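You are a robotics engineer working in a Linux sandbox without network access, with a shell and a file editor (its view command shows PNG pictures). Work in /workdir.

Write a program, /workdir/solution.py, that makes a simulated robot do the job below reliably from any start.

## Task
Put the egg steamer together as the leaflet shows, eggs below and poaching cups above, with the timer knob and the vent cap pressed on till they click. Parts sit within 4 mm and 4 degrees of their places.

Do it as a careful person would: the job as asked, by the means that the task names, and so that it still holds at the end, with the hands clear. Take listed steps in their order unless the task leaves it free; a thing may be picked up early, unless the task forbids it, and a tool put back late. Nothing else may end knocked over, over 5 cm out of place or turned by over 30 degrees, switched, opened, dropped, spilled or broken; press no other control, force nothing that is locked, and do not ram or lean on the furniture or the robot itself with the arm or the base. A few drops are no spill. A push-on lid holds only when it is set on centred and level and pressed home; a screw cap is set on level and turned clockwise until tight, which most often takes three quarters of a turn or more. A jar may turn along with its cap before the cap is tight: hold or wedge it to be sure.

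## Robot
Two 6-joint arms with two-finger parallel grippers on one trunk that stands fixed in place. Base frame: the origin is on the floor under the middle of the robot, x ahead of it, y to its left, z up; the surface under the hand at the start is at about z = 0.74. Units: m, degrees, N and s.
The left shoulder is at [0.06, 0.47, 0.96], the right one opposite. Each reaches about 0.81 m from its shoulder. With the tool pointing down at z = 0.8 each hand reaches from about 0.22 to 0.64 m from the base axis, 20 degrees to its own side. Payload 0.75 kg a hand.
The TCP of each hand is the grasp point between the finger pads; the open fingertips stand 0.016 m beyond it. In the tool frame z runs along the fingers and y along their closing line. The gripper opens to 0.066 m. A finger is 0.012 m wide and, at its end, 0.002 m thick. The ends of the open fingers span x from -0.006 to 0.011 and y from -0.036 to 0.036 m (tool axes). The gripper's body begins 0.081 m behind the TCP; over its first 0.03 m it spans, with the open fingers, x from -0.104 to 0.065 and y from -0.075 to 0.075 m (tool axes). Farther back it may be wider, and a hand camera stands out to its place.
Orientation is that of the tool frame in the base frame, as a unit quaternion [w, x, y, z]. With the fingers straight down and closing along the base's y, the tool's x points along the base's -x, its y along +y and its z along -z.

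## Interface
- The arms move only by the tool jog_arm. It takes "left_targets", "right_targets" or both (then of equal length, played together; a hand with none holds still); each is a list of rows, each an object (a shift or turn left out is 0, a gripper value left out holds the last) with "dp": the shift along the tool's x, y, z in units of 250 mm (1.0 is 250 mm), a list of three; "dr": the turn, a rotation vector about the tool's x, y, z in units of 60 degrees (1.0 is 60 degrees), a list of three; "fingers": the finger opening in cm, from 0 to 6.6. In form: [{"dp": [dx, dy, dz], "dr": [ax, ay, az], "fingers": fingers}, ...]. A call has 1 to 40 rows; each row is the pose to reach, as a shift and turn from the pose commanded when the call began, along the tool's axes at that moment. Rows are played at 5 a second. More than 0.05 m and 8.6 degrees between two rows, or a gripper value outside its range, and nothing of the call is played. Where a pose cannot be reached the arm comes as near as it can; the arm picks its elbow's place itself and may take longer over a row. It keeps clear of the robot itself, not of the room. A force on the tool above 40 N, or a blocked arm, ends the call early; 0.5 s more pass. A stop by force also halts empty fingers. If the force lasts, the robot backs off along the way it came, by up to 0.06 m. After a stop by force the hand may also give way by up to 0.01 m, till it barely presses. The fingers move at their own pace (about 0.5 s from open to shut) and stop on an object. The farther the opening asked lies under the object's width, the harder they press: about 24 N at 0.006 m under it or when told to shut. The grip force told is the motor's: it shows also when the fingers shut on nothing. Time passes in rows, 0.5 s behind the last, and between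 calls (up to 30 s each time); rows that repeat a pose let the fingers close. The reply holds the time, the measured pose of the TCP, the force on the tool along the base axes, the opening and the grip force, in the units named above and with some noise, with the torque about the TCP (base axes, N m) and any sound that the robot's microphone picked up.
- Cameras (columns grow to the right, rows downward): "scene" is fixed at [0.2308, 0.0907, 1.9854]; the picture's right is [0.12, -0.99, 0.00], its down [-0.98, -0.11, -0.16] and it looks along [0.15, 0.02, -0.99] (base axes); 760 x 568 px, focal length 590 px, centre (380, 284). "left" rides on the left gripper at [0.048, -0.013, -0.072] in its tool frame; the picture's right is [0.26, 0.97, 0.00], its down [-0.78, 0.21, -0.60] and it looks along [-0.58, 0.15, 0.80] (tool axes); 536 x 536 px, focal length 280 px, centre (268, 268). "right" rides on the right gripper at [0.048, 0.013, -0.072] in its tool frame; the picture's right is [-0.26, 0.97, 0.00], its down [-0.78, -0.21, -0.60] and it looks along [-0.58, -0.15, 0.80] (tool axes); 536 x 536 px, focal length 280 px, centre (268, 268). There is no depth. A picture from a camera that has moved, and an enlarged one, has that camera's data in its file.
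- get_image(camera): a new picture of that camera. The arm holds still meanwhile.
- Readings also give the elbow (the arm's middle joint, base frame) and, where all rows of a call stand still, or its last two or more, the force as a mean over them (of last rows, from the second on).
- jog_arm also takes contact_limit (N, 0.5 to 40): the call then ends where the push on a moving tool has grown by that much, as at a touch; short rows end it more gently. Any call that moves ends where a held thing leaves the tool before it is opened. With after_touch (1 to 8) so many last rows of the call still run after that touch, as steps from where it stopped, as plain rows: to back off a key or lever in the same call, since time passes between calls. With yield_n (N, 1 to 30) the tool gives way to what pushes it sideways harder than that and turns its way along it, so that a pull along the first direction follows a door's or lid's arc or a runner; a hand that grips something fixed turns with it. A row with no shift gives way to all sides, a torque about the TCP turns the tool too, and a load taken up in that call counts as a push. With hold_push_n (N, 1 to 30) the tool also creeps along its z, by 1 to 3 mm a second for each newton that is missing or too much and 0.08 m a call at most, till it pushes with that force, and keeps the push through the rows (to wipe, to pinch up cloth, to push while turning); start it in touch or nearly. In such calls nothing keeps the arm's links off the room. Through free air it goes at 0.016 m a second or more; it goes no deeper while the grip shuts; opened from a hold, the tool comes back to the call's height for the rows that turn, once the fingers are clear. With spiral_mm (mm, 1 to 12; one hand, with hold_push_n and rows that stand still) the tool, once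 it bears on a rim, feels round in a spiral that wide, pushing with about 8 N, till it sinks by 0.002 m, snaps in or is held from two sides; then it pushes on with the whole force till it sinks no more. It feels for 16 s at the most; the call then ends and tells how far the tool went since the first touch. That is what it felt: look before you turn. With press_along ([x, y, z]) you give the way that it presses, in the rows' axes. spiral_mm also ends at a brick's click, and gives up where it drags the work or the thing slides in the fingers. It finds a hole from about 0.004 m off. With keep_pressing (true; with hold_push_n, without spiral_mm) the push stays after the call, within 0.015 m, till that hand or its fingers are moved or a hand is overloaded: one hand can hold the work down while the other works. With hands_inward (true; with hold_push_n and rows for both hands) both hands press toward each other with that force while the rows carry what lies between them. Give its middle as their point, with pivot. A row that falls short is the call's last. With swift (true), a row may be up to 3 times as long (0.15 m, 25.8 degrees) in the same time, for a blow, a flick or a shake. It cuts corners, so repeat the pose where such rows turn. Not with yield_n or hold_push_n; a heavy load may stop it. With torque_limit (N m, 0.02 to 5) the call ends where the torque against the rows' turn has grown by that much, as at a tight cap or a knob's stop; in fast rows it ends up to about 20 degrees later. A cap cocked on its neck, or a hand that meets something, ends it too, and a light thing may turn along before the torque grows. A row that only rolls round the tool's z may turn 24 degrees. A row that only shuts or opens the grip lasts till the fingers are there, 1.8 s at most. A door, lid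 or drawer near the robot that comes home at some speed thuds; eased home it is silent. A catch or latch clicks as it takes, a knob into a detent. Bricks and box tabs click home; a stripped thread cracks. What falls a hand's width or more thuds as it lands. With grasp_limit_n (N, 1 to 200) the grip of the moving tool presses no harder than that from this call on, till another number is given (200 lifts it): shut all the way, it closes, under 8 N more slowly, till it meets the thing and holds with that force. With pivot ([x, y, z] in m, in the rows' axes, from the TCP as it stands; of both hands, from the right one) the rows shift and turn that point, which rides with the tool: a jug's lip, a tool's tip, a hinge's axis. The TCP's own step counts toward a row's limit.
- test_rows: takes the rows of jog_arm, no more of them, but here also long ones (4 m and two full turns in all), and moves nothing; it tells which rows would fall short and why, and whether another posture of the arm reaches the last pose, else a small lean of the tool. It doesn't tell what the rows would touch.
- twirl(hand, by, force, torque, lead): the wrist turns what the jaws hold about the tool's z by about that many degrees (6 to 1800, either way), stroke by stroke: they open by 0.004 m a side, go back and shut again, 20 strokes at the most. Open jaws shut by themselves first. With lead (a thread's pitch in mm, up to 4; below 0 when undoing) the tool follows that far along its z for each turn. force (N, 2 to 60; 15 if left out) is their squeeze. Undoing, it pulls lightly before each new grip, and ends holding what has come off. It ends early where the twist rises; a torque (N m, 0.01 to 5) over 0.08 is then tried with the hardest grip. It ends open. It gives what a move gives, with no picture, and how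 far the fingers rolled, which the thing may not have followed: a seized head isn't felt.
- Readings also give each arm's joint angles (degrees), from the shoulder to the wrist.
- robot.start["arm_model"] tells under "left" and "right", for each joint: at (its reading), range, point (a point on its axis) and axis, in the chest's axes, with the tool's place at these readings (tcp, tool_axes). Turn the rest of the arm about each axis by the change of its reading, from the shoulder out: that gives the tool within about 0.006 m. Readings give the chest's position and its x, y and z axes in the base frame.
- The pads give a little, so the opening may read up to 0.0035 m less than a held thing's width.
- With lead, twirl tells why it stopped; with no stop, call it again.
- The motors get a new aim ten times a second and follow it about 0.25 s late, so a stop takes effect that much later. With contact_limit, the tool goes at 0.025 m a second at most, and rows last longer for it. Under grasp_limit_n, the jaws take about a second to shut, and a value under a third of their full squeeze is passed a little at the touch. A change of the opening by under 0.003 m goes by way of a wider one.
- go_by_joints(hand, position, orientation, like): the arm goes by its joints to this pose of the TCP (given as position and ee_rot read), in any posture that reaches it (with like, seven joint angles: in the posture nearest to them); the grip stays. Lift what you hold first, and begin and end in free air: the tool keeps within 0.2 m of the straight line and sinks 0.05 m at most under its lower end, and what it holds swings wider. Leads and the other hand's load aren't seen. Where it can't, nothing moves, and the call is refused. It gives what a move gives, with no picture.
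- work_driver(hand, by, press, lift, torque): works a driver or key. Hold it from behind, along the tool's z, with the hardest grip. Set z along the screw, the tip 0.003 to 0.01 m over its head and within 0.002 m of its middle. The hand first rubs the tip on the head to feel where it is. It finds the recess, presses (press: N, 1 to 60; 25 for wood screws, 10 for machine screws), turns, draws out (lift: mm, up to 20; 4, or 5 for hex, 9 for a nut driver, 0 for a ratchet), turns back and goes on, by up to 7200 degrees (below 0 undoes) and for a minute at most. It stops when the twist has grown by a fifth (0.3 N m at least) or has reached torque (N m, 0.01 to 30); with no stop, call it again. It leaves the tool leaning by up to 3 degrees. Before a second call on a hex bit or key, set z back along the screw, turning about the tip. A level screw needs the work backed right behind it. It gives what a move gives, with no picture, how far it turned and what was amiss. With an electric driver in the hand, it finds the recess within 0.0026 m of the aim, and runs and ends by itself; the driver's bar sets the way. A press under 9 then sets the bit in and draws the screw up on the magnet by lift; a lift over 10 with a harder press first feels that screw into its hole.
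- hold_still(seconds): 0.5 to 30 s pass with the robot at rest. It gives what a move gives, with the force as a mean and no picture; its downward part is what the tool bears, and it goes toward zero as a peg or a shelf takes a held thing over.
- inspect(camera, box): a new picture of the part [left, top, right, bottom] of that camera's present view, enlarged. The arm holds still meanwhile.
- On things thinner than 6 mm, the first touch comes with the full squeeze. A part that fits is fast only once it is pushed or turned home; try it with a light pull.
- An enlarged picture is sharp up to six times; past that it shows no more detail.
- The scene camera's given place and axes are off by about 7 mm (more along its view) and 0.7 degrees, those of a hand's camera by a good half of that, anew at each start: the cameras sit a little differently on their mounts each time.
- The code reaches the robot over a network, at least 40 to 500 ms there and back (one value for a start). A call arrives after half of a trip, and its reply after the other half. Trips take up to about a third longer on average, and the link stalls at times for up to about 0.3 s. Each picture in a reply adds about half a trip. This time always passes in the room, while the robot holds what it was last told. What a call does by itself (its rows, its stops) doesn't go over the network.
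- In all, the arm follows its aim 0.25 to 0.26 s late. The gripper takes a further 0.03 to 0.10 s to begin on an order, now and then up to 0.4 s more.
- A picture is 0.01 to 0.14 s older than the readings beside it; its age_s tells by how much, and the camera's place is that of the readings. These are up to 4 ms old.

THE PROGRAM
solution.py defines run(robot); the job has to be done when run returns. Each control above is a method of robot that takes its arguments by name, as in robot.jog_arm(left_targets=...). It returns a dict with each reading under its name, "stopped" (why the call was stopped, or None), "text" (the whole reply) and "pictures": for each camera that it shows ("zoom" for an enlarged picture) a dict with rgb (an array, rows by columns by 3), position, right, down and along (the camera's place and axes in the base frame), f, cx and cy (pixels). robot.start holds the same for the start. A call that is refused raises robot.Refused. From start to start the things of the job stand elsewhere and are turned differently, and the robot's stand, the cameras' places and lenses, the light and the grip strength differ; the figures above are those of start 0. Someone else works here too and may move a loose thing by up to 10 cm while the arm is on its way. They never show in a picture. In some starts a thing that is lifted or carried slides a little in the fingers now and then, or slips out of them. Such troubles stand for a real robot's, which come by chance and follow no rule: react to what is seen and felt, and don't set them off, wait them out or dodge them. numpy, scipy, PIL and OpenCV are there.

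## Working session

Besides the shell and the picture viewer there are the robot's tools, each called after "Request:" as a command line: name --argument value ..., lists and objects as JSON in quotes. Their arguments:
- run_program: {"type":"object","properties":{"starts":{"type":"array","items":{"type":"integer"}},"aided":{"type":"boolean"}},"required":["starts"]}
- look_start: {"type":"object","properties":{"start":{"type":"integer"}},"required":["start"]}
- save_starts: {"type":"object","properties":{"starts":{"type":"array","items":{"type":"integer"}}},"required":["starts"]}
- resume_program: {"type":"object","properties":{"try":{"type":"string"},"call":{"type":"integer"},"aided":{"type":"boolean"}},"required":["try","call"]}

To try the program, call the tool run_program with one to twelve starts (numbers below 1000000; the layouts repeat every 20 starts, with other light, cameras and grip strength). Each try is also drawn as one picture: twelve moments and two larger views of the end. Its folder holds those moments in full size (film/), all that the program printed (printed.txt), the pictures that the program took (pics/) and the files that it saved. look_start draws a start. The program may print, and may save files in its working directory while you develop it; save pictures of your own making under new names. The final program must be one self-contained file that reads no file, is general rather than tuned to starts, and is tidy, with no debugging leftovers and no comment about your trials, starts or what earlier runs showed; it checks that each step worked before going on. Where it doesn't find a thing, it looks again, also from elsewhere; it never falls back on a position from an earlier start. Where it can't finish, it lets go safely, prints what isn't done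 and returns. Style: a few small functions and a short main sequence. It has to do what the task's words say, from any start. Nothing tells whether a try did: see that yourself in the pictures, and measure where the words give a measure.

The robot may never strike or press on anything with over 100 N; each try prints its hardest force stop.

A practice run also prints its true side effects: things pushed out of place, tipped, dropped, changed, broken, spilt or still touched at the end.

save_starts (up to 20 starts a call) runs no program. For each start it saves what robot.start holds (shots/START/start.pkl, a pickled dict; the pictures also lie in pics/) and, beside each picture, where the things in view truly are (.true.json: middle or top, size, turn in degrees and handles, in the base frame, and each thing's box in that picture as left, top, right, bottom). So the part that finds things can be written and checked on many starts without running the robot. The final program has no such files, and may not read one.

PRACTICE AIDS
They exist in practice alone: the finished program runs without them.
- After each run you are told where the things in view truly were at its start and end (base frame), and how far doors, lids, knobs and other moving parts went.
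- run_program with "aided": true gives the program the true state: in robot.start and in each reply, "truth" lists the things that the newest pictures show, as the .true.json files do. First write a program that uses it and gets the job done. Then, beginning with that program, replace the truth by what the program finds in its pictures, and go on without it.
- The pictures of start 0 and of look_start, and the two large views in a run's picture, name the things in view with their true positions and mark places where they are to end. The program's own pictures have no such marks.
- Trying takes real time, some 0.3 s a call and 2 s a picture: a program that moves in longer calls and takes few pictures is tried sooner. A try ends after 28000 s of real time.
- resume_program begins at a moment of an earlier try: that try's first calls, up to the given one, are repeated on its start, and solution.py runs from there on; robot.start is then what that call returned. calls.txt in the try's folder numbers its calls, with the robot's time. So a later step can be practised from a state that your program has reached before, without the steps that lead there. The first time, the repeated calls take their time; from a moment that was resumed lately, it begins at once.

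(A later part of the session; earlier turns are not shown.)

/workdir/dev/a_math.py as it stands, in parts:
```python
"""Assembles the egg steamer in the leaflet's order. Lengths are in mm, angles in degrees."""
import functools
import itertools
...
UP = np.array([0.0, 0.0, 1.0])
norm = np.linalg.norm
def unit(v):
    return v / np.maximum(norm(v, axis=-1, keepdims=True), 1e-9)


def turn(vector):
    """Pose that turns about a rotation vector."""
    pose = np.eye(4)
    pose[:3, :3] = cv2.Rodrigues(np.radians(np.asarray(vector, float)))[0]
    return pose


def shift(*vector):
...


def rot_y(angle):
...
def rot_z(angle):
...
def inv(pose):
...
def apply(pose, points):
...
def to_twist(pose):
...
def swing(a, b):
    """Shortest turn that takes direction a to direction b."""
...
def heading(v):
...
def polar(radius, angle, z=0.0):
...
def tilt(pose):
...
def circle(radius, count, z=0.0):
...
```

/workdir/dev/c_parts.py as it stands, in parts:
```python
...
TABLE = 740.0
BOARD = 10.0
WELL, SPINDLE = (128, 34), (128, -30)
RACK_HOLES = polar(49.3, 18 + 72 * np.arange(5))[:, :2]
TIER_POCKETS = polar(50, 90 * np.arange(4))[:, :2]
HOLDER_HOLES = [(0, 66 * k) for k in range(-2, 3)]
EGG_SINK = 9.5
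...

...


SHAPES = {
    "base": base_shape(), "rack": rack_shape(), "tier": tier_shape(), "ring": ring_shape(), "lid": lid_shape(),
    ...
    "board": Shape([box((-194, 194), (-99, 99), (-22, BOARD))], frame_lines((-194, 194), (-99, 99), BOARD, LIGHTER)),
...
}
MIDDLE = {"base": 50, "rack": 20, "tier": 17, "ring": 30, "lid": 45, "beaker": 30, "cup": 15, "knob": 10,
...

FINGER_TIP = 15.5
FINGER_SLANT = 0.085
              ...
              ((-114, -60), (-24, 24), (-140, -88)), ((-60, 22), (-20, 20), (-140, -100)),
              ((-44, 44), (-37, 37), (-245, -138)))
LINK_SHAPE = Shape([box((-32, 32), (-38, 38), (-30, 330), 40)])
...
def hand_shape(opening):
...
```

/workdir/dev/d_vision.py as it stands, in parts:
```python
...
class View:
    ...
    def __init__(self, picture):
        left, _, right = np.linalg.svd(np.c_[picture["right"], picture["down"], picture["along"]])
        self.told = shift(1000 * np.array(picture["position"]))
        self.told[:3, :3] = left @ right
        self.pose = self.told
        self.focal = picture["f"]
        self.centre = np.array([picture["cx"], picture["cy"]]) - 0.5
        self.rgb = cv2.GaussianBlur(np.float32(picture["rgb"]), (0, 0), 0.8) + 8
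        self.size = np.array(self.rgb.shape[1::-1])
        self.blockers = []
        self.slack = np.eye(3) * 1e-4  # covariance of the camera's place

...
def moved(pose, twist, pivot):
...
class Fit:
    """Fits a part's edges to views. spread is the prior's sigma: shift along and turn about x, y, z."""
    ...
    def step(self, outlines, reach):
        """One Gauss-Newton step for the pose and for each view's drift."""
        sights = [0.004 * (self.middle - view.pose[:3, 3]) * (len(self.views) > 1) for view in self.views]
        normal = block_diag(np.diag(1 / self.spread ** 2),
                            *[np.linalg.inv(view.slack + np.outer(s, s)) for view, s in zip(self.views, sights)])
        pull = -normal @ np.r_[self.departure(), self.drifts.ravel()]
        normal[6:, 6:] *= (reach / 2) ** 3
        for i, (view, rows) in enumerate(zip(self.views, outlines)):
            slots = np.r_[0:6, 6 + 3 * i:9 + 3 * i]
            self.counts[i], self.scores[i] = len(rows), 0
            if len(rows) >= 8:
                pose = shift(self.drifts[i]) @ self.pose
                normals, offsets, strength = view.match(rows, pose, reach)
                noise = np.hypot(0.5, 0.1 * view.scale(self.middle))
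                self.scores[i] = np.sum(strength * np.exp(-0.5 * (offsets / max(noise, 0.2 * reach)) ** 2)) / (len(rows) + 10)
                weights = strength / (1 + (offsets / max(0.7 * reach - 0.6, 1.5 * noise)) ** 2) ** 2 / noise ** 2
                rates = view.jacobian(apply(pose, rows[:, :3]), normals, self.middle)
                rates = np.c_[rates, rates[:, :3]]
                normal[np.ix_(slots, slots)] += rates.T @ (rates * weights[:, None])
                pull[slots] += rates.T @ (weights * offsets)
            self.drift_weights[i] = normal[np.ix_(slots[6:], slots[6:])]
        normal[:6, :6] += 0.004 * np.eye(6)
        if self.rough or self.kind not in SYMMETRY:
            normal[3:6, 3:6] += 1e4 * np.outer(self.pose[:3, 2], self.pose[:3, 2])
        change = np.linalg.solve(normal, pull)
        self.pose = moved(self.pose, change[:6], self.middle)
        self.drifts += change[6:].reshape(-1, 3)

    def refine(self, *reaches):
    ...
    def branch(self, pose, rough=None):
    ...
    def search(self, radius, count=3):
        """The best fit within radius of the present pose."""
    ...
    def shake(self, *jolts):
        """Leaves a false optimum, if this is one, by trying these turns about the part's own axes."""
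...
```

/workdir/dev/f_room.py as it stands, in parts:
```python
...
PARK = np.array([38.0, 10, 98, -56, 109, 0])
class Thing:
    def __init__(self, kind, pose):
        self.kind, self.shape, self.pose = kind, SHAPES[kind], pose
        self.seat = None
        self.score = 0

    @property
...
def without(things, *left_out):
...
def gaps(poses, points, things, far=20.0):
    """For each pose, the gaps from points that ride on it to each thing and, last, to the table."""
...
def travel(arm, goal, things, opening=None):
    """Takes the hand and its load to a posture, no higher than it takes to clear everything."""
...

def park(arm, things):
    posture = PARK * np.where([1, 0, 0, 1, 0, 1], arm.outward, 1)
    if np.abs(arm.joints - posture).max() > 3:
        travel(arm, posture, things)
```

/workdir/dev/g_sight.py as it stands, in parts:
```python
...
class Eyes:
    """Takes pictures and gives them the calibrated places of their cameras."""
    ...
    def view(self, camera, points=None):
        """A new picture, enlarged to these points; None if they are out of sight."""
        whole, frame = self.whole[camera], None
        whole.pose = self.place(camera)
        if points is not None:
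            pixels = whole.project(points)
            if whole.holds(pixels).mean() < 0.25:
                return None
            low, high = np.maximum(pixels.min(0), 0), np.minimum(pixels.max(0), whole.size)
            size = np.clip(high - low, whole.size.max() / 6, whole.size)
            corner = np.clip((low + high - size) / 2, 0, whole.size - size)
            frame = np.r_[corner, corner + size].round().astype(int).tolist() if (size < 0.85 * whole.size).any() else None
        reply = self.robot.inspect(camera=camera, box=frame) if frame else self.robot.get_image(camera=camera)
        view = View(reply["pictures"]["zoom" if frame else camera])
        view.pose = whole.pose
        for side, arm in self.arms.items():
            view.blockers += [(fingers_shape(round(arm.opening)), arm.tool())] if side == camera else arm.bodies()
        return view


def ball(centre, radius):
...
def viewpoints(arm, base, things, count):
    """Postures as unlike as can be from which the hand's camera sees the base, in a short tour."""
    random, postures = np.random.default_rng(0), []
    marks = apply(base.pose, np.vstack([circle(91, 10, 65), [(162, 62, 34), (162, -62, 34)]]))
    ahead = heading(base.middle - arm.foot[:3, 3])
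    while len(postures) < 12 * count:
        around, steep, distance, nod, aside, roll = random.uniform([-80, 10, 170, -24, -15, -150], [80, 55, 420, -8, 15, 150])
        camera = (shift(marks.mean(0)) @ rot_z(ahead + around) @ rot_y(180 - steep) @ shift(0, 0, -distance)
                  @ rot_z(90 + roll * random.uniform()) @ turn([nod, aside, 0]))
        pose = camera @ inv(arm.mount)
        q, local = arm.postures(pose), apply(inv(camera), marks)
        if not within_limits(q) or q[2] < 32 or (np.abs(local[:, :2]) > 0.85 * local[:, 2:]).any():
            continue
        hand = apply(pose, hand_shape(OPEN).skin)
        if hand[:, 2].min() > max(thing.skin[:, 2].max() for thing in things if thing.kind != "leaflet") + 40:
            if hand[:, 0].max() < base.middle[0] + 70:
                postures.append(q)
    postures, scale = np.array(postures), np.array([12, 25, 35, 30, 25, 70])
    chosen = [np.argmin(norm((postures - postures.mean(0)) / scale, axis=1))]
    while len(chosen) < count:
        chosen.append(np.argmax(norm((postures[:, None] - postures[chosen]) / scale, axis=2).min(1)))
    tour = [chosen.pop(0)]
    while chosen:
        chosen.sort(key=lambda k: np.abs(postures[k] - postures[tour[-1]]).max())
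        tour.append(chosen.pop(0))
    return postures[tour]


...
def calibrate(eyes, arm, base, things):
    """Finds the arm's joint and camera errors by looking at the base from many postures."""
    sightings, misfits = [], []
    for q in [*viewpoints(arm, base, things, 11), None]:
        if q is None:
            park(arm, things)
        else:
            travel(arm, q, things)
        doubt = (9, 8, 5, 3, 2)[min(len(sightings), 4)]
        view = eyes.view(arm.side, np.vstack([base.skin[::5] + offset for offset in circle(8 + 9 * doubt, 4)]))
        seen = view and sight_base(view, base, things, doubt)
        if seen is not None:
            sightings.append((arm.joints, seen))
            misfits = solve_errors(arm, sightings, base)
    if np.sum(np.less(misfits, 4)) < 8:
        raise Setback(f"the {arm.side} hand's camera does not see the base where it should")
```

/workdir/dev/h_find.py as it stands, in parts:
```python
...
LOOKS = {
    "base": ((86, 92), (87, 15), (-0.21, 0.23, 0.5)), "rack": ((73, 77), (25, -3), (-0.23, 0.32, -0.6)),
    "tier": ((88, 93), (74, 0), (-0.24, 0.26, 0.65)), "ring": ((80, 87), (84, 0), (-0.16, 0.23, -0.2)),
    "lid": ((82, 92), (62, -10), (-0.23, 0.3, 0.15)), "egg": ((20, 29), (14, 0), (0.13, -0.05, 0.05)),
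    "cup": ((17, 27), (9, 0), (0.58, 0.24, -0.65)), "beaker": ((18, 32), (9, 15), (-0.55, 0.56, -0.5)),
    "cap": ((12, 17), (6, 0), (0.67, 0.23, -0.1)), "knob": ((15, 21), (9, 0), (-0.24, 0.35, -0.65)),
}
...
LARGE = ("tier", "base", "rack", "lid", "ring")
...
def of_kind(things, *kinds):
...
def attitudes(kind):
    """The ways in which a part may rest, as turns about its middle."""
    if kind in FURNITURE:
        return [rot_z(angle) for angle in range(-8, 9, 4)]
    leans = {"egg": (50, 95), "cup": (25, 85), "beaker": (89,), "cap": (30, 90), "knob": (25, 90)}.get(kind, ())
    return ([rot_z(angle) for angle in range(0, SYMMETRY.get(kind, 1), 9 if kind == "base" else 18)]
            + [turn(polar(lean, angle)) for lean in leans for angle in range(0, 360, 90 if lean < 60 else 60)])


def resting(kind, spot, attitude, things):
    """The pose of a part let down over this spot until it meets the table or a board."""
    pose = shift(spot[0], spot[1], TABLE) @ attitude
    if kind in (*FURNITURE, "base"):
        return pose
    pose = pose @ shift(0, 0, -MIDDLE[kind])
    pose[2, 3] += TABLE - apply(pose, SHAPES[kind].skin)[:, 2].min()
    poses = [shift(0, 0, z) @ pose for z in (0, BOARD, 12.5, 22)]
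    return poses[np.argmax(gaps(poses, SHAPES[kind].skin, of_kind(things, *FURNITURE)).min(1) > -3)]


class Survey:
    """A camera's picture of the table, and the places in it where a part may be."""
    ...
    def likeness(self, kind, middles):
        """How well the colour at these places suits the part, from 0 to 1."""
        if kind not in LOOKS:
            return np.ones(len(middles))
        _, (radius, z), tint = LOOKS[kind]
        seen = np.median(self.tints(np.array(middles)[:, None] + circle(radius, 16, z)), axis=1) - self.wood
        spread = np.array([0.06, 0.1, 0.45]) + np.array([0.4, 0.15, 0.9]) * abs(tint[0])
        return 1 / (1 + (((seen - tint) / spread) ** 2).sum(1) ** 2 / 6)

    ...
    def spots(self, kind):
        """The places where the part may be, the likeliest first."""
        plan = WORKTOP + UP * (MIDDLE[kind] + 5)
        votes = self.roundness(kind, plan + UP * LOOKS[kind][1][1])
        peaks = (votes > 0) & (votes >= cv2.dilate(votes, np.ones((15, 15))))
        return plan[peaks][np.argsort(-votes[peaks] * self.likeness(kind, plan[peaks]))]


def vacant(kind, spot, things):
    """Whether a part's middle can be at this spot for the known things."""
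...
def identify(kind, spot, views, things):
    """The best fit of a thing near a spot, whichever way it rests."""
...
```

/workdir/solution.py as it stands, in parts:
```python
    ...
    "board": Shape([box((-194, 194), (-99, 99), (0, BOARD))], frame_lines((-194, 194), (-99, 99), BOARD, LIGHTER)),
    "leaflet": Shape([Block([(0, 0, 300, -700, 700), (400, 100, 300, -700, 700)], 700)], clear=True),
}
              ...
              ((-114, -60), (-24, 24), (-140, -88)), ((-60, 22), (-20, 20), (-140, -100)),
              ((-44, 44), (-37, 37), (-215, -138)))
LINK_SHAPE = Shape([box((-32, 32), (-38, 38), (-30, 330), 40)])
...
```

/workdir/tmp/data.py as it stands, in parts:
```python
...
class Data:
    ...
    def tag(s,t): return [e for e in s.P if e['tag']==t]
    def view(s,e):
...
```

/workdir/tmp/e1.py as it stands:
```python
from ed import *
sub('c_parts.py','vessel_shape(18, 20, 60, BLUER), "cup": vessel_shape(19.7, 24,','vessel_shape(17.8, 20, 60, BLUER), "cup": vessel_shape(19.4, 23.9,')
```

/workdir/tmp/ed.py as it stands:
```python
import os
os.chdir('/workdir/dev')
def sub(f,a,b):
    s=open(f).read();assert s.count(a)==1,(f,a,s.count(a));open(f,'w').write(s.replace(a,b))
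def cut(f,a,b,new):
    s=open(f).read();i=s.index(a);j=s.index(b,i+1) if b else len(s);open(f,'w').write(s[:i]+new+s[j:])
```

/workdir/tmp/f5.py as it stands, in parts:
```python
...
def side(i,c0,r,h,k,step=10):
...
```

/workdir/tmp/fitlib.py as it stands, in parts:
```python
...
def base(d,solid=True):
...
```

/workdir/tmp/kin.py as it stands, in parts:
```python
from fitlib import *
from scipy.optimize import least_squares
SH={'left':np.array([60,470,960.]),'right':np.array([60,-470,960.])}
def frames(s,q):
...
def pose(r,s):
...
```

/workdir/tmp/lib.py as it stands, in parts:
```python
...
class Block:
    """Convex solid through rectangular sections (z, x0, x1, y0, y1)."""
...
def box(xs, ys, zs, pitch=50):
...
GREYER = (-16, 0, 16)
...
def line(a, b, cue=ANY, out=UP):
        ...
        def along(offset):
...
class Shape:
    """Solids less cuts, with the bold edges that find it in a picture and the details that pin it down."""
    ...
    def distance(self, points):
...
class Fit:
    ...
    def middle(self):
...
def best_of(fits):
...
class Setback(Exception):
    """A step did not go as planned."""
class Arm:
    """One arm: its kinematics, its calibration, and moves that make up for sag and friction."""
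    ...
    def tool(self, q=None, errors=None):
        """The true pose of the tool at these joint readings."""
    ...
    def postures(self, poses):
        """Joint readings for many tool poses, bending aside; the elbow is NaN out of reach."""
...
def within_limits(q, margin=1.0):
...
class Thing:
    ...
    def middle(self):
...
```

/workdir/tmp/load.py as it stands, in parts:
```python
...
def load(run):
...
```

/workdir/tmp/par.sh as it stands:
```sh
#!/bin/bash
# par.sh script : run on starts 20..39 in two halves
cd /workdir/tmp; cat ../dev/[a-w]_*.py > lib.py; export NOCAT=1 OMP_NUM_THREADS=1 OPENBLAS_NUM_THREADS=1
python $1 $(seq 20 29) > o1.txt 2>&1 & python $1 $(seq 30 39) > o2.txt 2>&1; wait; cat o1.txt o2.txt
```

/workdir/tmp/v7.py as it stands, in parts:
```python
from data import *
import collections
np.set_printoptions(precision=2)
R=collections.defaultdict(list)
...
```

View /workdir/tmp/a.png

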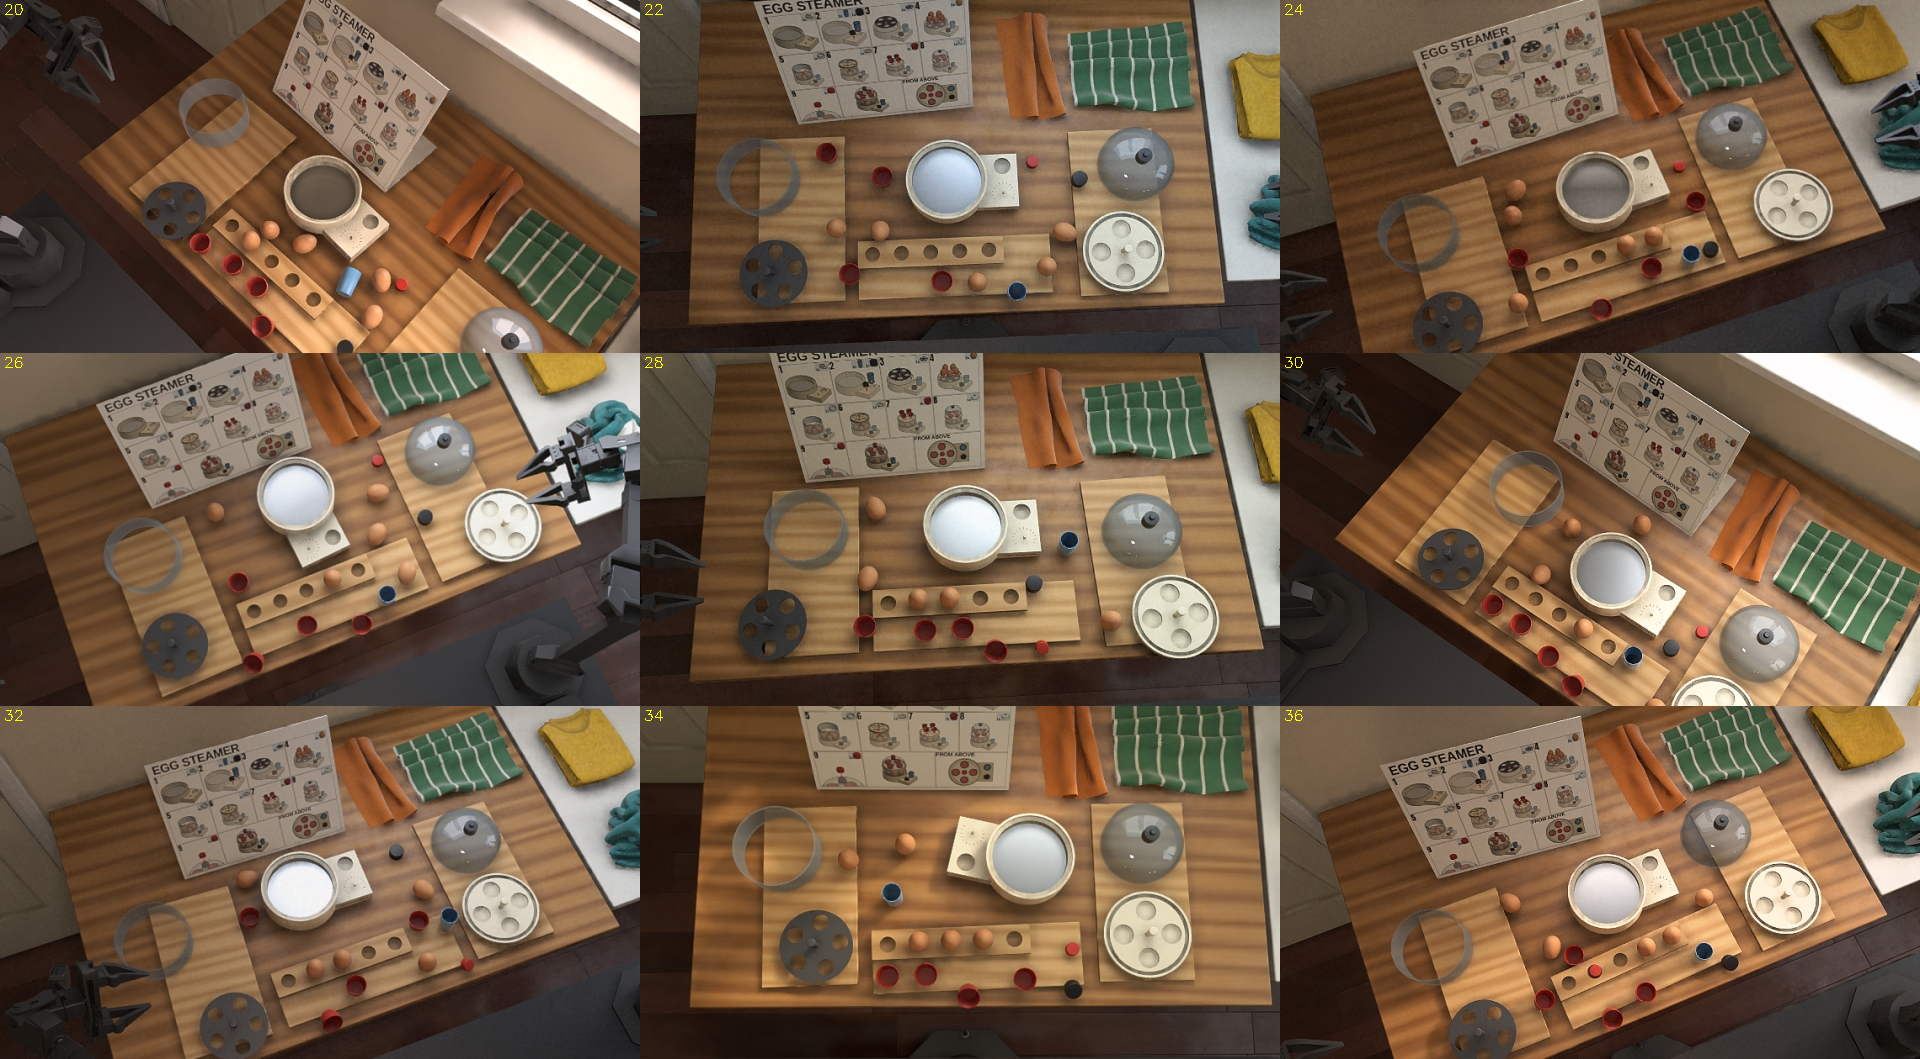

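```bash
cd /workdir/tmp && cat > e2.py <<'E'
from ed import *
sub('a_math.py','from scipy.optimize import least_squares\n','')
cut('c_parts.py','    "leaflet": Shape([Block','FINGER_TIP =','''    "leaflet": leaflet_shape(),
    "trunk": Shape([box((-100, 190), (-600, 600), (600, 840), 600)], clear=True),
    "clutter": Shape([box((200, 720), (-620, 620), (TABLE, TABLE + 105), 600)], clear=True),
}
MIDDLE = {"base": 50, "rack": 20, "tier": 17, "ring": 30, "lid": 45, "beaker": 30, "cup": 15, "knob": 10,
          "cap": 8, "egg": 28, "tray": 15, "board": 10, "leaflet": 5, "trunk": 0, "clutter": 0}
SYMMETRY = {"base": 360, "rack": 72, "tier": 90, "tray": 360, "board": 180, "leaflet": 360}  # all others are round

''')
sub('c_parts.py','SHAPES = {','''def leaflet_shape():
    sides = [line((0, y, 4.5), (110, y, 195), GREYER, (0, y, 0)) for y in (-210, 210)]
    return Shape([Block([(0, -3, 150, -210, 210), (262, 148, 152, -210, 210)], 200)],
                 [line((0, -210, 4.5), (0, 210, 4.5), GREYER, (-1, 0, 0)), *sides], clear=True)


SHAPES = {''')
sub('c_parts.py','(-215, -138)','(-245, -138)')
sub('h_find.py','FURNITURE = ("board", "tray")','FURNITURE = ("leaflet", "tray", "board", "board")')
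sub('h_find.py','''        if kind in FURNITURE:
            return [np.array([x, y, TABLE]) for x in (400, 520) for y in range(-500, 501, 125)]
''','')
E
python e2.py; cat > t4.py <<'E'
from data import *
ims=[]
for n in map(int,sys.argv[1:]):
    d=Data(n);W=d.view(d.tag('whole')[0]);things=[d.base];s='';t0=time.time();old=[Thing(*f) for f in pickle.load(open(f'fine{n}.pkl','rb'))]
    for kind,xs in (('leaflet',[740]),('tray',[400]),('board',[490])):
        fits=[identify(kind,np.array([x,y,TABLE]),[W],things) for x in xs for y in range(-500,501,125)]
        for i in range(FURNITURE.count(kind)):
            f=best_of([f for f in fits if vacant(kind,f.middle,things)]);things.append(Thing(kind,f.pose))
            nxt=max([g.score for g in fits if all(norm(g.middle-t.middle)>5 for t in things)],default=0)
            e=min([norm(t.middle-f.middle) for t in of_kind(old,kind)],default=-1)
            s+=f' {kind} {f.score:.2f}/{nxt:.2f} {f.middle[:2].round()} {heading(f.pose[:3,0]):.0f} e{e:.0f}'
    print(n,s,round(time.time()-t0),flush=True);pickle.dump([(t.kind,t.pose) for t in things[1:]],open(f'furn{n}.pkl','wb'))
E
./par.sh t4.py
```

```text
20  leaflet 0.65/0.44 [762. 250.] -5 e-1 tray 0.68/0.49 [424. 114.] -1 e0 board 0.66/0.52 [ 508. -308.] -1 e0 board 0.52/0.47 [522. 409.] -1 e0 9
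21  leaflet 0.68/0.38 [751. 254.] -5 e-1 tray 0.78/0.54 [421. 129.] 0 e0 board 0.80/0.61 [ 514. -274.] 0 e0 board 0.61/0.47 [513. 425.] 0 e0 8
22  leaflet 0.90/0.34 [706. 164.] 4 e-1 tray 0.85/0.50 [369.  67.] -0 e0 board 0.69/0.63 [ 451. -367.] 0 e0 board 0.63/0.50 [463. 363.] -0 e0 9
23  leaflet 0.84/0.39 [765. 220.] -3 e-1 tray 0.64/0.38 [419. 178.] -0 e0 board 0.74/0.69 [ 510. -225.] -0 e0 board 0.69/0.58 [519. 473.] -4 e0 9
24  leaflet 0.88/0.34 [760.  64.] 2 e-1 tray 0.69/0.51 [418.  24.] -0 e0 board 0.66/0.64 [ 511. -379.] -0 e0 board 0.64/0.55 [511. 319.] 0 e0 9
25  leaflet 0.90/0.36 [763. 209.] 1 e-1 tray 0.66/0.51 [403. 130.] 1 e0 board 0.79/0.72 [ 514. -274.] 0 e0 board 0.72/0.48 [510. 426.] 0 e0 9
26  leaflet 0.83/0.34 [760. -16.] -0 e-1 tray 0.73/0.46 [425. -76.] -0 e0 board 0.66/0.63 [518. 225.] 1 e0 board 0.63/0.47 [ 519. -482.] 0 e0 9
27  leaflet 0.87/0.36 [725. 160.] -0 e-1 tray 0.77/0.52 [418.  25.] 0 e0 board 0.71/0.69 [ 512. -393.] -1 e0 board 0.69/0.47 [509. 322.] 0 e0 9
28  leaflet 0.90/0.36 [732. 235.] 2 e-1 tray 0.68/0.42 [418. 123.] 0 e0 board 0.64/0.60 [ 499. -297.] 2 e1 board 0.60/0.44 [510. 419.] 0 e0 9
29  leaflet 0.90/0.41 [763. 134.] 6 e-1 tray 0.67/0.43 [411.  12.] 2 e0 board 0.71/0.55 [ 512. -406.] -1 e1 board 0.55/0.48 [506. 321.] 0 e160 9
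30  leaflet 0.68/0.44 [718. 138.] -4 e-1 tray 0.76/0.48 [369.  72.] -0 e0 board 0.81/0.71 [ 461. -332.] -0 e0 board 0.71/0.49 [461. 370.] 1 e0 9
31  leaflet 0.91/0.38 [736. 141.] 1 e-1 tray 0.75/0.58 [411.  21.] -0 e0 board 0.75/0.73 [504. 318.] 0 e0 board 0.73/0.45 [ 503. -419.] -2 e1 9
32  leaflet 0.89/0.34 [757. 194.] -2 e-1 tray 0.67/0.43 [420. 125.] -0 e0 board 0.80/0.72 [ 510. -279.] -0 e1 board 0.72/0.61 [519. 420.] -3 e0 9
33  leaflet 0.87/0.38 [768. 223.] 2 e-1 tray 0.75/0.48 [408. 180.] -1 e0 board 0.71/0.65 [523. 487.] -3 e0 board 0.65/0.47 [ 523. -231.] 0 e0 9
34  leaflet 0.91/0.40 [754. 109.] -1 e-1 tray 0.57/0.29 [413.  29.] 2 e0 board 0.75/0.62 [ 522. -380.] 0 e1 board 0.62/0.49 [520. 327.] 1 e0 9
35  leaflet 0.91/0.37 [767.  18.] 1 e-1 tray 0.65/0.36 [425. -93.] -4 e0 board 0.67/0.61 [ 505. -487.] -1 e1 board 0.61/0.53 [516. 212.] -1 e0 9
36  leaflet 0.91/0.37 [759. 141.] -7 e-1 tray 0.66/0.51 [419.  14.] 2 e0 board 0.76/0.65 [ 507. -404.] 1 e0 board 0.65/0.52 [514. 327.] -1 e0 9
37  leaflet 0.90/0.33 [749.  62.] 3 e-1 tray 0.87/0.62 [415.  20.] -0 e0 board 0.70/0.63 [508. 316.] -0 e0 board 0.63/0.50 [ 508. -383.] -0 e0 9
38  leaflet 0.71/0.43 [761. 190.] 2 e-1 tray 0.81/0.59 [422. 128.] 0 e0 board 0.80/0.66 [ 517. -275.] 0 e0 board 0.66/0.46 [514. 424.] 0 e0 9
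39  leaflet 0.72/0.37 [745.  24.] -5 e-1 tray 0.78/0.51 [412. -80.] 0 e0 board 0.81/0.80 [ 516. -473.] 0 e0 board 0.80/0.48 [511. 226.] 0 e0 9
```

```bash
cd /workdir/tmp && cat > e3.py <<'E'
from ed import *
sub('f_room.py','''        self.seat = None
        self.score = 0
''','''        self.seated = False
        self.glimpse = None  # its fit in the last picture of the whole table
        self.tries = 0
''')
sub('g_sight.py','''        view.pose = whole.pose
''','''        view.camera, view.pose = camera, whole.pose
        view.slack = np.eye(3) * (0.3 if camera == "scene" else 2)
''')
sub('d_vision.py','''        self.blockers = []
''','''        self.camera, self.blockers = None, []
''')
sub('d_vision.py','''        sights = [0.004 * (self.middle - view.pose[:3, 3]) * (len(self.views) > 1) for view in self.views]
''','''        sights = [0.004 * (self.middle - view.pose[:3, 3]) for view in self.views]
''')
sub('d_vision.py','''        normal[6:, 6:] *= (reach / 2) ** 3
''','''        normal[6:, 6:] *= (reach / 2) ** 3 if len(self.views) > 1 else 1e6
''')
sub('h_find.py','''    return poses[np.argmax(gaps(poses, SHAPES[kind].skin, of_kind(things, *FURNITURE)).min(1) > -3)]
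''','''    pose = poses[np.argmax(gaps(poses, SHAPES[kind].skin, of_kind(things, *FURNITURE)).min(1) > -3)]
    above = spot[2] - apply(pose, UP * MIDDLE[kind])[2]
    return shift(0, 0, above * (above > 20)) @ pose
''')
sub('h_find.py','until it meets the table or a board."""','until it meets the table or a board, if these are near."""')
sub('h_find.py','''        return plan[peaks][np.argsort(-votes[peaks] * self.likeness(kind, plan[peaks]))]
''','''        return plan[peaks][np.argsort(-votes[peaks] * self.likeness(kind, plan[peaks]))[:60]]

    def candidates(self, kind, things):
        """The likeliest free spots on the table and then, for a small part, those on the large ones."""
        spots, large = self.spots(kind), of_kind(things, *LARGE)
        free = [spot for spot in spots if vacant(kind, spot, things)]
        yield from free[:2]
        if kind not in LARGE:
            perches = [self.perch(kind, spot, large) for spot in spots[:12] if not vacant(kind, spot, large)]
            yield from [spot for spot in perches if vacant(kind, spot, without(things, *large))][:3]
        yield from free[2:4]

    def perch(self, kind, spot, things):
        """Where the line of sight to a spot comes down on these things."""
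        points = spot + np.arange(260, -1, -3)[:, None] * unit(self.view.pose[:3, 3] - spot)
        clear = gaps([shift(point) for point in points], circle(12, 6, -0.8 * MIDDLE[kind]), things).min(1) > 1
        return points[-1 if clear.all() else clear.argmin()]
''')
E
python e3.py; cat > ../dev/i_bench.py <<'E'
# ---------------------------------------------------------------- keeping track of the parts

KIT = {"tier": 1, "rack": 1, "lid": 1, "ring": 1, "beaker": 1, "cup": 4, "cap": 1, "knob": 1, "egg": 5}
LEAST_SCORE = {"base": 0.4, "tier": 0.45, "rack": 0.33, "lid": 0.28, "ring": 0.14, "beaker": 0.3, "cup": 0.27,
               "cap": 0.35, "knob": 0.35, "egg": 0.35}
LOOKOUTS = np.array([[waist, 15, 85, 0, 105, 0] for waist in (0, -45)], float)
NOWHERE = shift(0, 0, -1000)


class Bench:
    """The arms, the cameras, and what they know to be on the table."""

    def __init__(self, robot):
        self.arms = [Arm(robot, side) for side in ("left", "right")]
        self.arms[0].other, self.arms[1].other = self.arms[::-1]
        self.eyes = Eyes(robot, self.arms)
        self.base = Thing("base", NOWHERE)
        self.things = [Thing("trunk", np.eye(4)), Thing("clutter", np.eye(4)), self.base]
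        self.tried = []  # tool poses that did not get the present part seated

    def park(self):
        for arm in sorted(self.arms, key=lambda arm: -arm.tool()[1, 3] * arm.outward):
            take_posture(arm, PARK, self.things)

    def views(self, points, first="scene"):
        cameras = sorted(("scene", "left", "right"), key=lambda camera: camera != first)
        return [view for camera in cameras if (view := self.eyes.view(camera, points))]

    def surveys(self):
        """Looks at the table with the fixed camera and then with each hand from above."""
        yield Survey(self.eyes.view("scene"))
        for arm in self.arms:
            for posture in LOOKOUTS:
                take_posture(arm, posture, self.things)
                yield Survey(self.eyes.view(arm.side))
            self.park()
        yield Survey(self.eyes.view("scene"))

    def move(self, thing, pose):
        """Notes a new pose; the base takes the seated parts along."""
        if thing is self.base:
            for rider in self.things:
                rider.pose = pose @ inv(thing.pose) @ rider.pose if rider.seated else rider.pose
        thing.pose = pose

    def find_base(self):
        """Finds the base and levels the fixed camera on it; everything else is measured against the two."""
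        for survey in self.surveys():
            for spot in survey.spots("base")[:4]:
                view = self.eyes.view("scene", ball(spot, 185))
                fit = view and identify("base", spot, [view], [])
                if fit and fit.score > 0.55:
                    level = moved(np.eye(4), to_twist(swing(fit.pose[:3, 2], UP)), self.eyes.scene[:3, 3])
                    level = shift(0, 0, TABLE + 1 - (level @ fit.pose)[2, 3]) @ level
                    self.eyes.scene, self.base.pose = level @ self.eyes.scene, level @ fit.pose
                    return self.park()
        raise Setback("the base is not to be seen")

    def take_stock(self):
        """Places the furniture, and each part at its likeliest spot until it is looked at closely."""
        survey = Survey(self.eyes.view("scene"))
        self.things = without(self.things, *of_kind(self.things, "clutter"))
        for kind, (count, x) in FURNITURE.items():
            fits = [identify(kind, [x, y, TABLE], [survey.view], self.things) for y in range(-500, 501, 125)]
            for _ in range(count):
                self.things.append(Thing(kind, best_of(f for f in fits if vacant(kind, f.middle, self.things)).pose))
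        for kind, count in KIT.items():
            spots = survey.spots(kind)
            for _ in range(count):
                poses = (resting(kind, spot, np.eye(4), self.things) for spot in spots if vacant(kind, spot, self.things))
                self.things.append(Thing(kind, next(poses, NOWHERE)))

    def locate(self, thing, survey):
        """Looks closely for a part where it was, then where the survey suggests."""
        kind = thing.kind
        others = [other for other in without(self.things, thing) if not (other.seated and thing is self.base)]
        for spot in itertools.chain([] if thing.pose is NOWHERE else [thing.middle], survey.candidates(kind, others)):
            views = self.views(ball(spot, thing.shape.radius + 25), survey.view.camera)
            fit = views and identify(kind, spot, views, others)
            if (fit and fit.score > LEAST_SCORE[kind] and survey.likeness(kind, [fit.middle])[0] > 0.02
                    and vacant(kind, fit.middle, of_kind(others, kind))):
                return self.move(thing, fit.pose)
        self.move(thing, NOWHERE)

    def review(self, wanted):
        """With the arms parked, follows up whatever has moved; searches on while a wanted kind is missing."""
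        loose = [thing for thing in of_kind(self.things, "base", *KIT) if not thing.seated]
        for survey in self.surveys():
            for thing in loose:
                if thing.pose is NOWHERE or self.has_moved(thing, survey.view):
                    self.locate(thing, survey)
                thing.glimpse = self.glimpse(thing, survey.view) if survey.view.camera == "scene" else None
            loose = [thing for thing in loose if thing.pose is NOWHERE]
            if not of_kind(loose, "base", wanted):
                return self.park()
        raise Setback(f"the {loose[0].kind} is not to be seen")

    def glimpse(self, thing, view):
        fit = Fit(thing.kind, thing.pose, [view], [4, 4, 0.1, 0.1, 0.1, 1], without(self.things, thing)).refine(3, 2)
        return fit.score, fit.middle

    def has_moved(self, thing, view):
        if thing.glimpse is None:
            return True
        score, middle = self.glimpse(thing, view)
        return score < 0.7 * thing.glimpse[0] or norm(middle - thing.glimpse[1]) > 2.5

    def steamer_views(self, support, part=None):
        """Views of the steamer and a part over it, lined up on the base and on what will bear the part."""
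        anchors = [self.base] + without([support], self.base)
        views = self.views(np.vstack([thing.skin[::3] + offset for thing in anchors + [part or support]
                                      for offset in circle(14, 4)]))
        for anchor in anchors:
            fit = Fit(anchor.kind, anchor.pose, views, [2, 2, 0.05, 0.03, 0.03, 2], without(self.things, anchor))
            fit = best_of([fit.branch(fit.pose).refine(*reaches) for reaches in ((4, 3, 2), (16, 9, 5, 3, 2))])
            if fit.score < LEAST_SCORE[anchor.kind] * 0.7:
                raise Setback(f"the {anchor.kind} is not where it was")
            self.move(anchor, fit.pose)
            for view, drift, weights in zip(views, fit.drifts, fit.drift_weights):
                view.pose, view.slack = shift(-drift) @ view.pose, np.linalg.inv(weights) + 0.04 * np.eye(3)
        return views

    def refit(self, thing, views, spread=(4, 4, 4, 5, 5, 5)):
        """Measures a part that is about where it is thought to be; tells whether it was there."""
        fit = Fit(thing.kind, thing.pose, views, spread, without(self.things, thing))
        fit = best_of([fit.search(8), fit.branch(fit.pose).refine(24, 14, 8, 4, 2)]).shake((7, 0, 0), (0, 7, 0))
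        if fit.score > LEAST_SCORE[thing.kind]:
            thing.pose = fit.pose
        return thing.pose is fit.pose


E
cat > ../dev/j_plan.py <<'E'
# ---------------------------------------------------------------- planning

# How each part is pinched: the heights on its axis, its width there, and how far past the TCP the pinch lies.
PINCHES = {
    "knob": ((13,), 34.4, 9), "beaker": ((46, 32), 38.5, 6), "rack": ((55,), 17.2, 8), "egg": ((26,), 42.5, 5),
    "ring": ((48,), 3, 6), "tier": ((49,), 17.2, 8), "cup": ((22,), 46, 8), "lid": ((77,), 31.4, 9), "cap": ((11,), 28, 9),
}
# In the leaflet's order: what bears each part, its places and its height on that, and how deep it goes in.
SEATS = {
    "knob": ("base", [SPINDLE], 34, 11), "beaker": ("base", [WELL], 22, 12), "rack": ("base", [(0, 0)], 40.5, 12),
    "egg": ("rack", RACK_HOLES, 7.5, 4), "ring": ("base", [(0, 0)], 58, 7), "tier": ("ring", [(0, 0)], 53, 7),
    "cup": ("tier", TIER_POCKETS, 7, 10), "lid": ("tier", [(0, 0)], 11, 7), "cap": ("lid", [(0, 0)], 85, 8),
}
LEG_COST, BLOCKER_COST = 6, 16
Leg = collections.namedtuple("Leg", "arm first last stop")  # first and last are the tool's poses


class Stop:
    """A pose where a part may be taken or left. A seat rides on its support."""

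    def __init__(self, offset, support=None, depth=0, cost=0):
        self.offset, self.support, self.depth, self.cost = offset, support, depth, cost

    @property
    def pose(self):
        return self.support.pose @ self.offset if self.support else self.offset


def seats(kind, things):
    support, places, height, depth = SEATS[kind]
    return [Stop(shift(*at, height), of_kind(things, support)[0], depth) for at in places]


def opening_for(kind):
    return round(PINCHES[kind][1]) + 9


@functools.cache
def spins(kind):
    """The turns that leave a part looking the same."""
    return np.array([rot_z(angle) for angle in range(0, 360, SYMMETRY.get(kind, 9))])


@functools.cache
def holds(kind):
    """The tool's poses in the part's frame, spins aside."""
    heights, _, depth = PINCHES[kind]
    poses = np.array([rot_z(around) @ shift(0, aside, height) @ rot_y(lean) @ shift(-2.4, 0, -depth)
                      for around in range(0, SYMMETRY.get(kind, 9), 9)
                      for aside in ((-83.5, 83.5) if kind == "ring" else (0,))
                      for height in heights for lean in (range(114, 247, 6) if kind in LARGE else range(0, 360, 6))])
    return poses[gaps(poses, hand_shape(opening_for(kind)).skin, [Thing(kind, np.eye(4))])[:, 0] > 1]


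def backed_off(tools):
    """Where the hand looks from before it goes to these poses."""
    return shift(0, 0, 30) @ tools @ shift(0, 0, -35)


def strain(arm, tools, margin):
    """How awkward these tool poses are for an arm; infinite where it cannot work."""
    lean = np.degrees(np.arccos(np.clip(-tools[..., 2, 2], -1, 1)))
    slope = np.degrees(np.arcsin(np.clip(np.abs(tools[..., 2, 1]), 0, 1)))
    costs, level = np.full(lean.shape, np.inf), (lean < 72 - 5 * margin) & (slope < 30 - 8 * margin)
    q = arm.postures(tools[level])
    usable = within_limits(q, margin) & within_limits(arm.postures(backed_off(tools[level])), margin / 2)
    cost = ((lean[level] / 40) ** 2 + (slope[level] / 10) ** 2 + (q[:, 3] / 60) ** 2 + (q[:, 5] / 170) ** 2
            + np.exp((30 - q[:, 2]) / 6) + np.exp((q[:, 1] - 67) / 2) + np.exp((22 - q[:, 4]) / 6))
    costs[level] = np.where(usable, cost, np.inf)
    return costs


def hand_gaps(tools, opening, things):
    """The gaps that the hand leaves to each thing and the table as it comes to these poses."""
    return np.min([gaps(poses, hand_shape(opening).skin, things, 12)
                   for poses in (tools, shift(0, 0, 18) @ tools, backed_off(tools))], axis=0)


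def can_give_way(thing):
    return thing.kind in KIT and thing.kind not in LARGE and not thing.seated


def crowding(tools, opening, things, margin):
    """The cost of the hand's nearness to things; small loose parts can be moved aside at a price."""
    room = hand_gaps(tools, opening, things)
    in_the_way = (room < 1.5 * margin) & [*map(can_give_way, things), False]
    least = np.where(in_the_way, 12, room).min(1)
    return np.where(least > 1.5 * margin, 30 / (1 + np.abs(least)) ** 2, np.inf) + BLOCKER_COST * in_the_way.sum(1)


def familiarity(tools, tried):
    """A cost for poses like those that have been tried in vain."""
    return sum(3 * np.exp(-(((tools - pose)[..., :3, :] / [0.7, 0.7, 0.7, 50]) ** 2).sum((-1, -2))) for pose in tried)


def cheapest_chain(table, goal_count):
    """(stop, hold, next stop) steps from stop 0 to one of the next goal_count, and their cost.

    table holds the cost of taking or leaving the part at each stop with each hold.
    """
    to_go = np.full(len(table), np.inf)
    to_go[1:goal_count + 1] = 0
    for _ in range(4):
        holding = (table + to_go[:, None]).min(0)
        to_go = np.minimum(to_go, (table + holding).min(1) + LEG_COST)
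    chain, here = [], 0
    while 0 < to_go[here] < np.inf:
        hold = np.argmin(table[here] + holding)
        chain.append((here, hold, np.argmin(table[:, hold] + to_go)))
        here = chain[-1][2]
    return chain, to_go[0]


class Route:
    """The cheapest way of a part to one of the goals, over rests where the hold or the hand changes."""

    def __init__(self, bench, thing, goals, rests=()):
        self.thing, self.goals, self.others = thing, goals, without(bench.things, thing)
        holder = next((arm for arm in bench.arms if arm.load is thing), None)
        grips = np.array([*holds(thing.kind), *([inv(holder.grasp)] if holder else [])])
        stops, margin = [Stop(thing.pose), *goals, *rests], 0.3 if holder else 1
        tools = [stop.pose @ spins(thing.kind) @ grips[:, None] for stop in stops]
        costs = np.array([[strain(arm, poses, margin) + stop.cost for arm in bench.arms] for stop, poses in zip(stops, tools)])
        checked = {0} if holder else set()
        if holder:
            costs[0] = np.inf
            costs[0, bench.arms.index(holder), -1, 0] = 0
        while True:
            chain, self.cost = cheapest_chain(costs.min(-1).reshape(len(stops), -1), len(goals))
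            unchecked = {k for here, _, there in chain for k in (here, there)} - checked
            if not unchecked:
                break
            k = min(unchecked)
            usable = np.isfinite(costs[k]).any(0)
            costs[k][:, usable] += (crowding(tools[k][usable], opening_for(thing.kind), self.others, margin)
                                    + familiarity(tools[k][usable], bench.tried))
            checked.add(k)
        self.legs = []
        for here, hold, there in chain:
            arm, grip = divmod(hold, len(grips))
            ends = [tools[k][grip, costs[k, arm, grip].argmin()] for k in (here, there)]
            self.legs.append(Leg(bench.arms[arm], *ends, stops[there]))

    def blockers(self):
        """The small parts that have to be moved aside first."""
        small = list(filter(can_give_way, self.others))
        tools = np.array([pose for leg in self.legs for pose in (leg.first, leg.last)])
        room = np.minimum(hand_gaps(tools, opening_for(self.thing.kind), small).min(0),
                          gaps([leg.stop.pose for leg in self.legs], self.thing.shape.skin, small).min(0) - 5)
        return [thing for thing, gap in zip(small, room) if gap < 1.5]


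def level_spots(feet, things):
    """Points on the table, the boards and the holder where these feet stand level and safe."""
    tray, furniture = of_kind(things, "tray")[0], of_kind(things, "tray", "board")
    grid = apply(tray.pose, [(x, y, 0) for x in range(-66, 270, 11) for y in range(-594, 595, 22)])
    points = grid[:, None] + feet * [1, 1, 0]
    ground = np.where(apply(inv(tray.pose), points)[..., 0] > -102, 0, -TABLE)
    for level, thing in itertools.product((BOARD, 22), furniture):
        outside = thing.shape.distance(apply(inv(thing.pose), points + UP * (level - 4)))
        ground = np.where(outside < -3, level, np.where(outside < 3, level + 1, ground))
    heights = ground.max(1)
    reach = np.where((ground == heights[:, None] // 2 * 2)[..., None], feet @ circle(1, 12).T, -99).max(1).min(1)
    return (grid + UP * (heights // 2 * 2)[:, None])[(reach > 18) & (np.abs(grid[:, 1]) < 430)]


def rests(thing, things):
    """Stops, well spread, where a part can be left for a while."""
    kind, others, found = thing.kind, without(things, thing), []
    parts = without(others, *of_kind(others, "tray", "board"))
    price = np.array([BLOCKER_COST / 2 if can_give_way(part) and kind in LARGE else 99 for part in parts])
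    upright = [rot_z(angle) for angle in range(0, SYMMETRY.get(kind, 1), 24)]
    lying = [] if kind in LARGE else [turn(polar(LYING[kind], angle)) for angle in range(0, 360, 45)]
    for attitude in upright + lying:
        skin, on_side = apply(attitude, thing.shape.skin - UP * MIDDLE[kind]), tilt(attitude) > 1
        bottom = skin[:, 2].min()
        if kind == "egg" and not on_side:
            spots = apply(of_kind(things, "tray")[0].pose, [(*at, 22 - EGG_SINK) for at in HOLDER_HOLES])
        else:
            spots = level_spots(skin[skin[:, 2] < bottom + 1] if kind in LARGE else circle(24, 12), others)
        poses = np.array([shift(spot - UP * bottom) for spot in spots]) @ attitude @ shift(0, 0, -MIDDLE[kind])
        room = gaps(poses, thing.shape.skin, parts, 45)[:, :-1]
        costs = (room < 7) @ price + 12 / np.where(room < 7, 45, room).min(1) + 3 * on_side
        for _ in range(7 if on_side else 60):
            best = costs.argmin()
            if costs[best] < 30:
                found.append(Stop(poses[best], depth=2, cost=costs[best]))
            costs[norm(spots - spots[best], axis=1) < (130 if on_side else 50)] = 99
    return found


def best_route(bench, parts, goals):
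    """The route for whichever of the parts gets to a goal most easily."""
    route = min((Route(bench, part, goals) for part in parts), key=lambda route: route.cost)
    for part in parts:
        if route.cost > 2 * LEG_COST + (6 if len(route.legs) == 1 else BLOCKER_COST):
            route = min(route, Route(bench, part, goals, rests(part, bench.things)), key=lambda route: route.cost)
    if not route.legs:
        raise Setback(f"there is no way to move the {parts[0].kind}")
    return route


def next_route(bench, parts, goals):
    """The best route or, if that is blocked, the route that takes a blocker aside."""
    route = best_route(bench, parts, goals)
    blockers = route.blockers()
    if not blockers:
        return route
    needed = np.array([route.thing.middle] + [leg.stop.pose[:3, 3] for leg in route.legs])
    aside = [stop for stop in rests(blockers[0], bench.things)
             if norm((needed - stop.pose[:3, 3])[:, :2], axis=1).min() > route.thing.shape.radius + 50]
    return best_route(bench, blockers[:1], aside)


E
cat > e4.py <<'E'
from ed import *
sub('a_math.py','import functools','import collections\nimport functools')
sub('h_find.py','FURNITURE = ("leaflet", "tray", "board", "board")','FURNITURE = {"leaflet": (1, 740), "tray": (1, 400), "board": (2, 490)}  # how many, and about how far ahead\nLYING = {"egg": 95, "cup": 81, "beaker": 88, "cap": 90, "knob": 90}  # the tilt of a part on its side')
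cut('f_room.py','def park(',None,'''def take_posture(arm, posture, things):
    """Takes a posture that is given for the left arm; the right arm mirrors it."""
    posture = posture * np.where([1, 0, 0, 1, 0, 1], arm.outward, 1)
    if np.abs(arm.joints - posture).max() > 3:
        travel(arm, posture, things)


''')
sub('g_sight.py','park(arm, things)','take_posture(arm, PARK, things)')
sub('g_sight.py','if thing.kind != "leaflet") + 40','if thing.kind != "leaflet") + 35')
sub('h_find.py','''        if kind not in LOOKS:
            return np.ones(len(middles))
''','')
E
python e4.py; cat > p1.py <<'E'
from data import *
KN=pickle.load(open('knobs.pkl','rb'))
class B: pass
def bench_of(n):
    d=Data(n);b=B();b.arms=d.arms;b.tried=[]
    for a,e in zip(d.arms,d.P[-1]['errors']): a.errors=e
    b.things=[Thing('trunk',np.eye(4))]+[Thing(*f) for f in pickle.load(open(f'furn{n}.pkl','rb'))]+[Thing(k,shift(0,0,1)@p) for k,p in pickle.load(open(f'fine{n}.pkl','rb')) if k not in FURNITURE]
    b.things.append(Thing('knob',resting('knob',np.r_[KN[n][:2],750],np.eye(4),b.things)));b.base=of_kind(b.things,'base')[0];return b
def lean(T): return 180-tilt(T)
if __name__=='__main__':
  for n in map(int,sys.argv[1:]):
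    b=bench_of(n);s='';t0=time.time();legs=0
    for kind in SEATS:
        s+=f' {kind}:'
        for it in range(14):
            loose=[t for t in of_kind(b.things,kind) if not t.seated]
            if not loose: break
            free=[x for x in seats(kind,b.things) if all(norm((x.pose-t.pose)[:3,3])>15 for t in of_kind(b.things,kind))]
            try: r=next_route(b,loose,free)
            except Setback as e: s+=' FAIL';loose[0].pose=free[0].pose;loose[0].seated=True;continue
            L=r.legs[0];legs+=1;s+=' %s%s%d/%d%s'%('['+r.thing.kind+']' if r.thing.kind!=kind else '',L.arm.side[0],lean(L.first),lean(L.last),'=%.0f'%(r.cost-6) if L.stop.support else '~' if tilt(L.stop.pose)>9 else '>')
            r.thing.pose=L.stop.pose;r.thing.seated=L.stop.support is not None
    print(n,legs,round(time.time()-t0),s,flush=True)
E
timeout 500 python p1.py 30
```

```text
Traceback (most recent call last):
  File "/workdir/tmp/p1.py", line 19, in <module>
    try: r=next_route(b,loose,free)
           ~~~~~~~~~~^^^^^^^^^^^^^^
  File "/workdir/tmp/lib.py", line 1518, in next_route
    route = best_route(bench, parts, goals)
  File "/workdir/tmp/lib.py", line 1512, in best_route
    raise Setback(f"there is no way to move the {parts[0].kind}")
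lib.Setback: there is no way to move the knob

During handling of the above exception, another exception occurred:

Traceback (most recent call last):
  File "/workdir/tmp/p1.py", line 20, in <module>
    except Setback as e: s+=' FAIL';loose[0].pose=free[0].pose;loose[0].seated=True;continue
                                                  ~~~~^^^
IndexError: list index out of range
```

```bash
cd /workdir/tmp && python - <<'E'
from p1 import *
b=bench_of(30);print(KN[30]);k=of_kind(b.things,'knob');print([t.pose for t in k]);print(seats('knob',b.things)[0].pose,[t.kind for t in b.things])
E
```

```text
[ 442. -178.  765.]
[array([[   1.,    0.,    0.,  446.],
       [   0.,    1.,    0., -176.],
       [   0.,    0.,    1.,  741.],
       [   0.,    0.,    0.,    1.]]), array([[   1.,    0.,    0.,  442.],
       [   0.,    1.,    0., -178.],
       [   0.,    0.,    1.,  740.],
       [   0.,    0.,    0.,    1.]])]
[[  -0.     1.     0.   478.9]
 [  -1.    -0.    -0.  -101.8]
 [  -0.    -0.     1.   775. ]
 [   0.     0.     0.     1. ]] ['trunk', 'leaflet', 'tray', 'board', 'board', 'base', 'tier', 'rack', 'lid', 'ring', 'beaker', 'cup', 'cup', 'cup', 'cup', 'cap', 'knob', 'egg', 'egg', 'egg', 'egg', 'egg', 'knob']
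```

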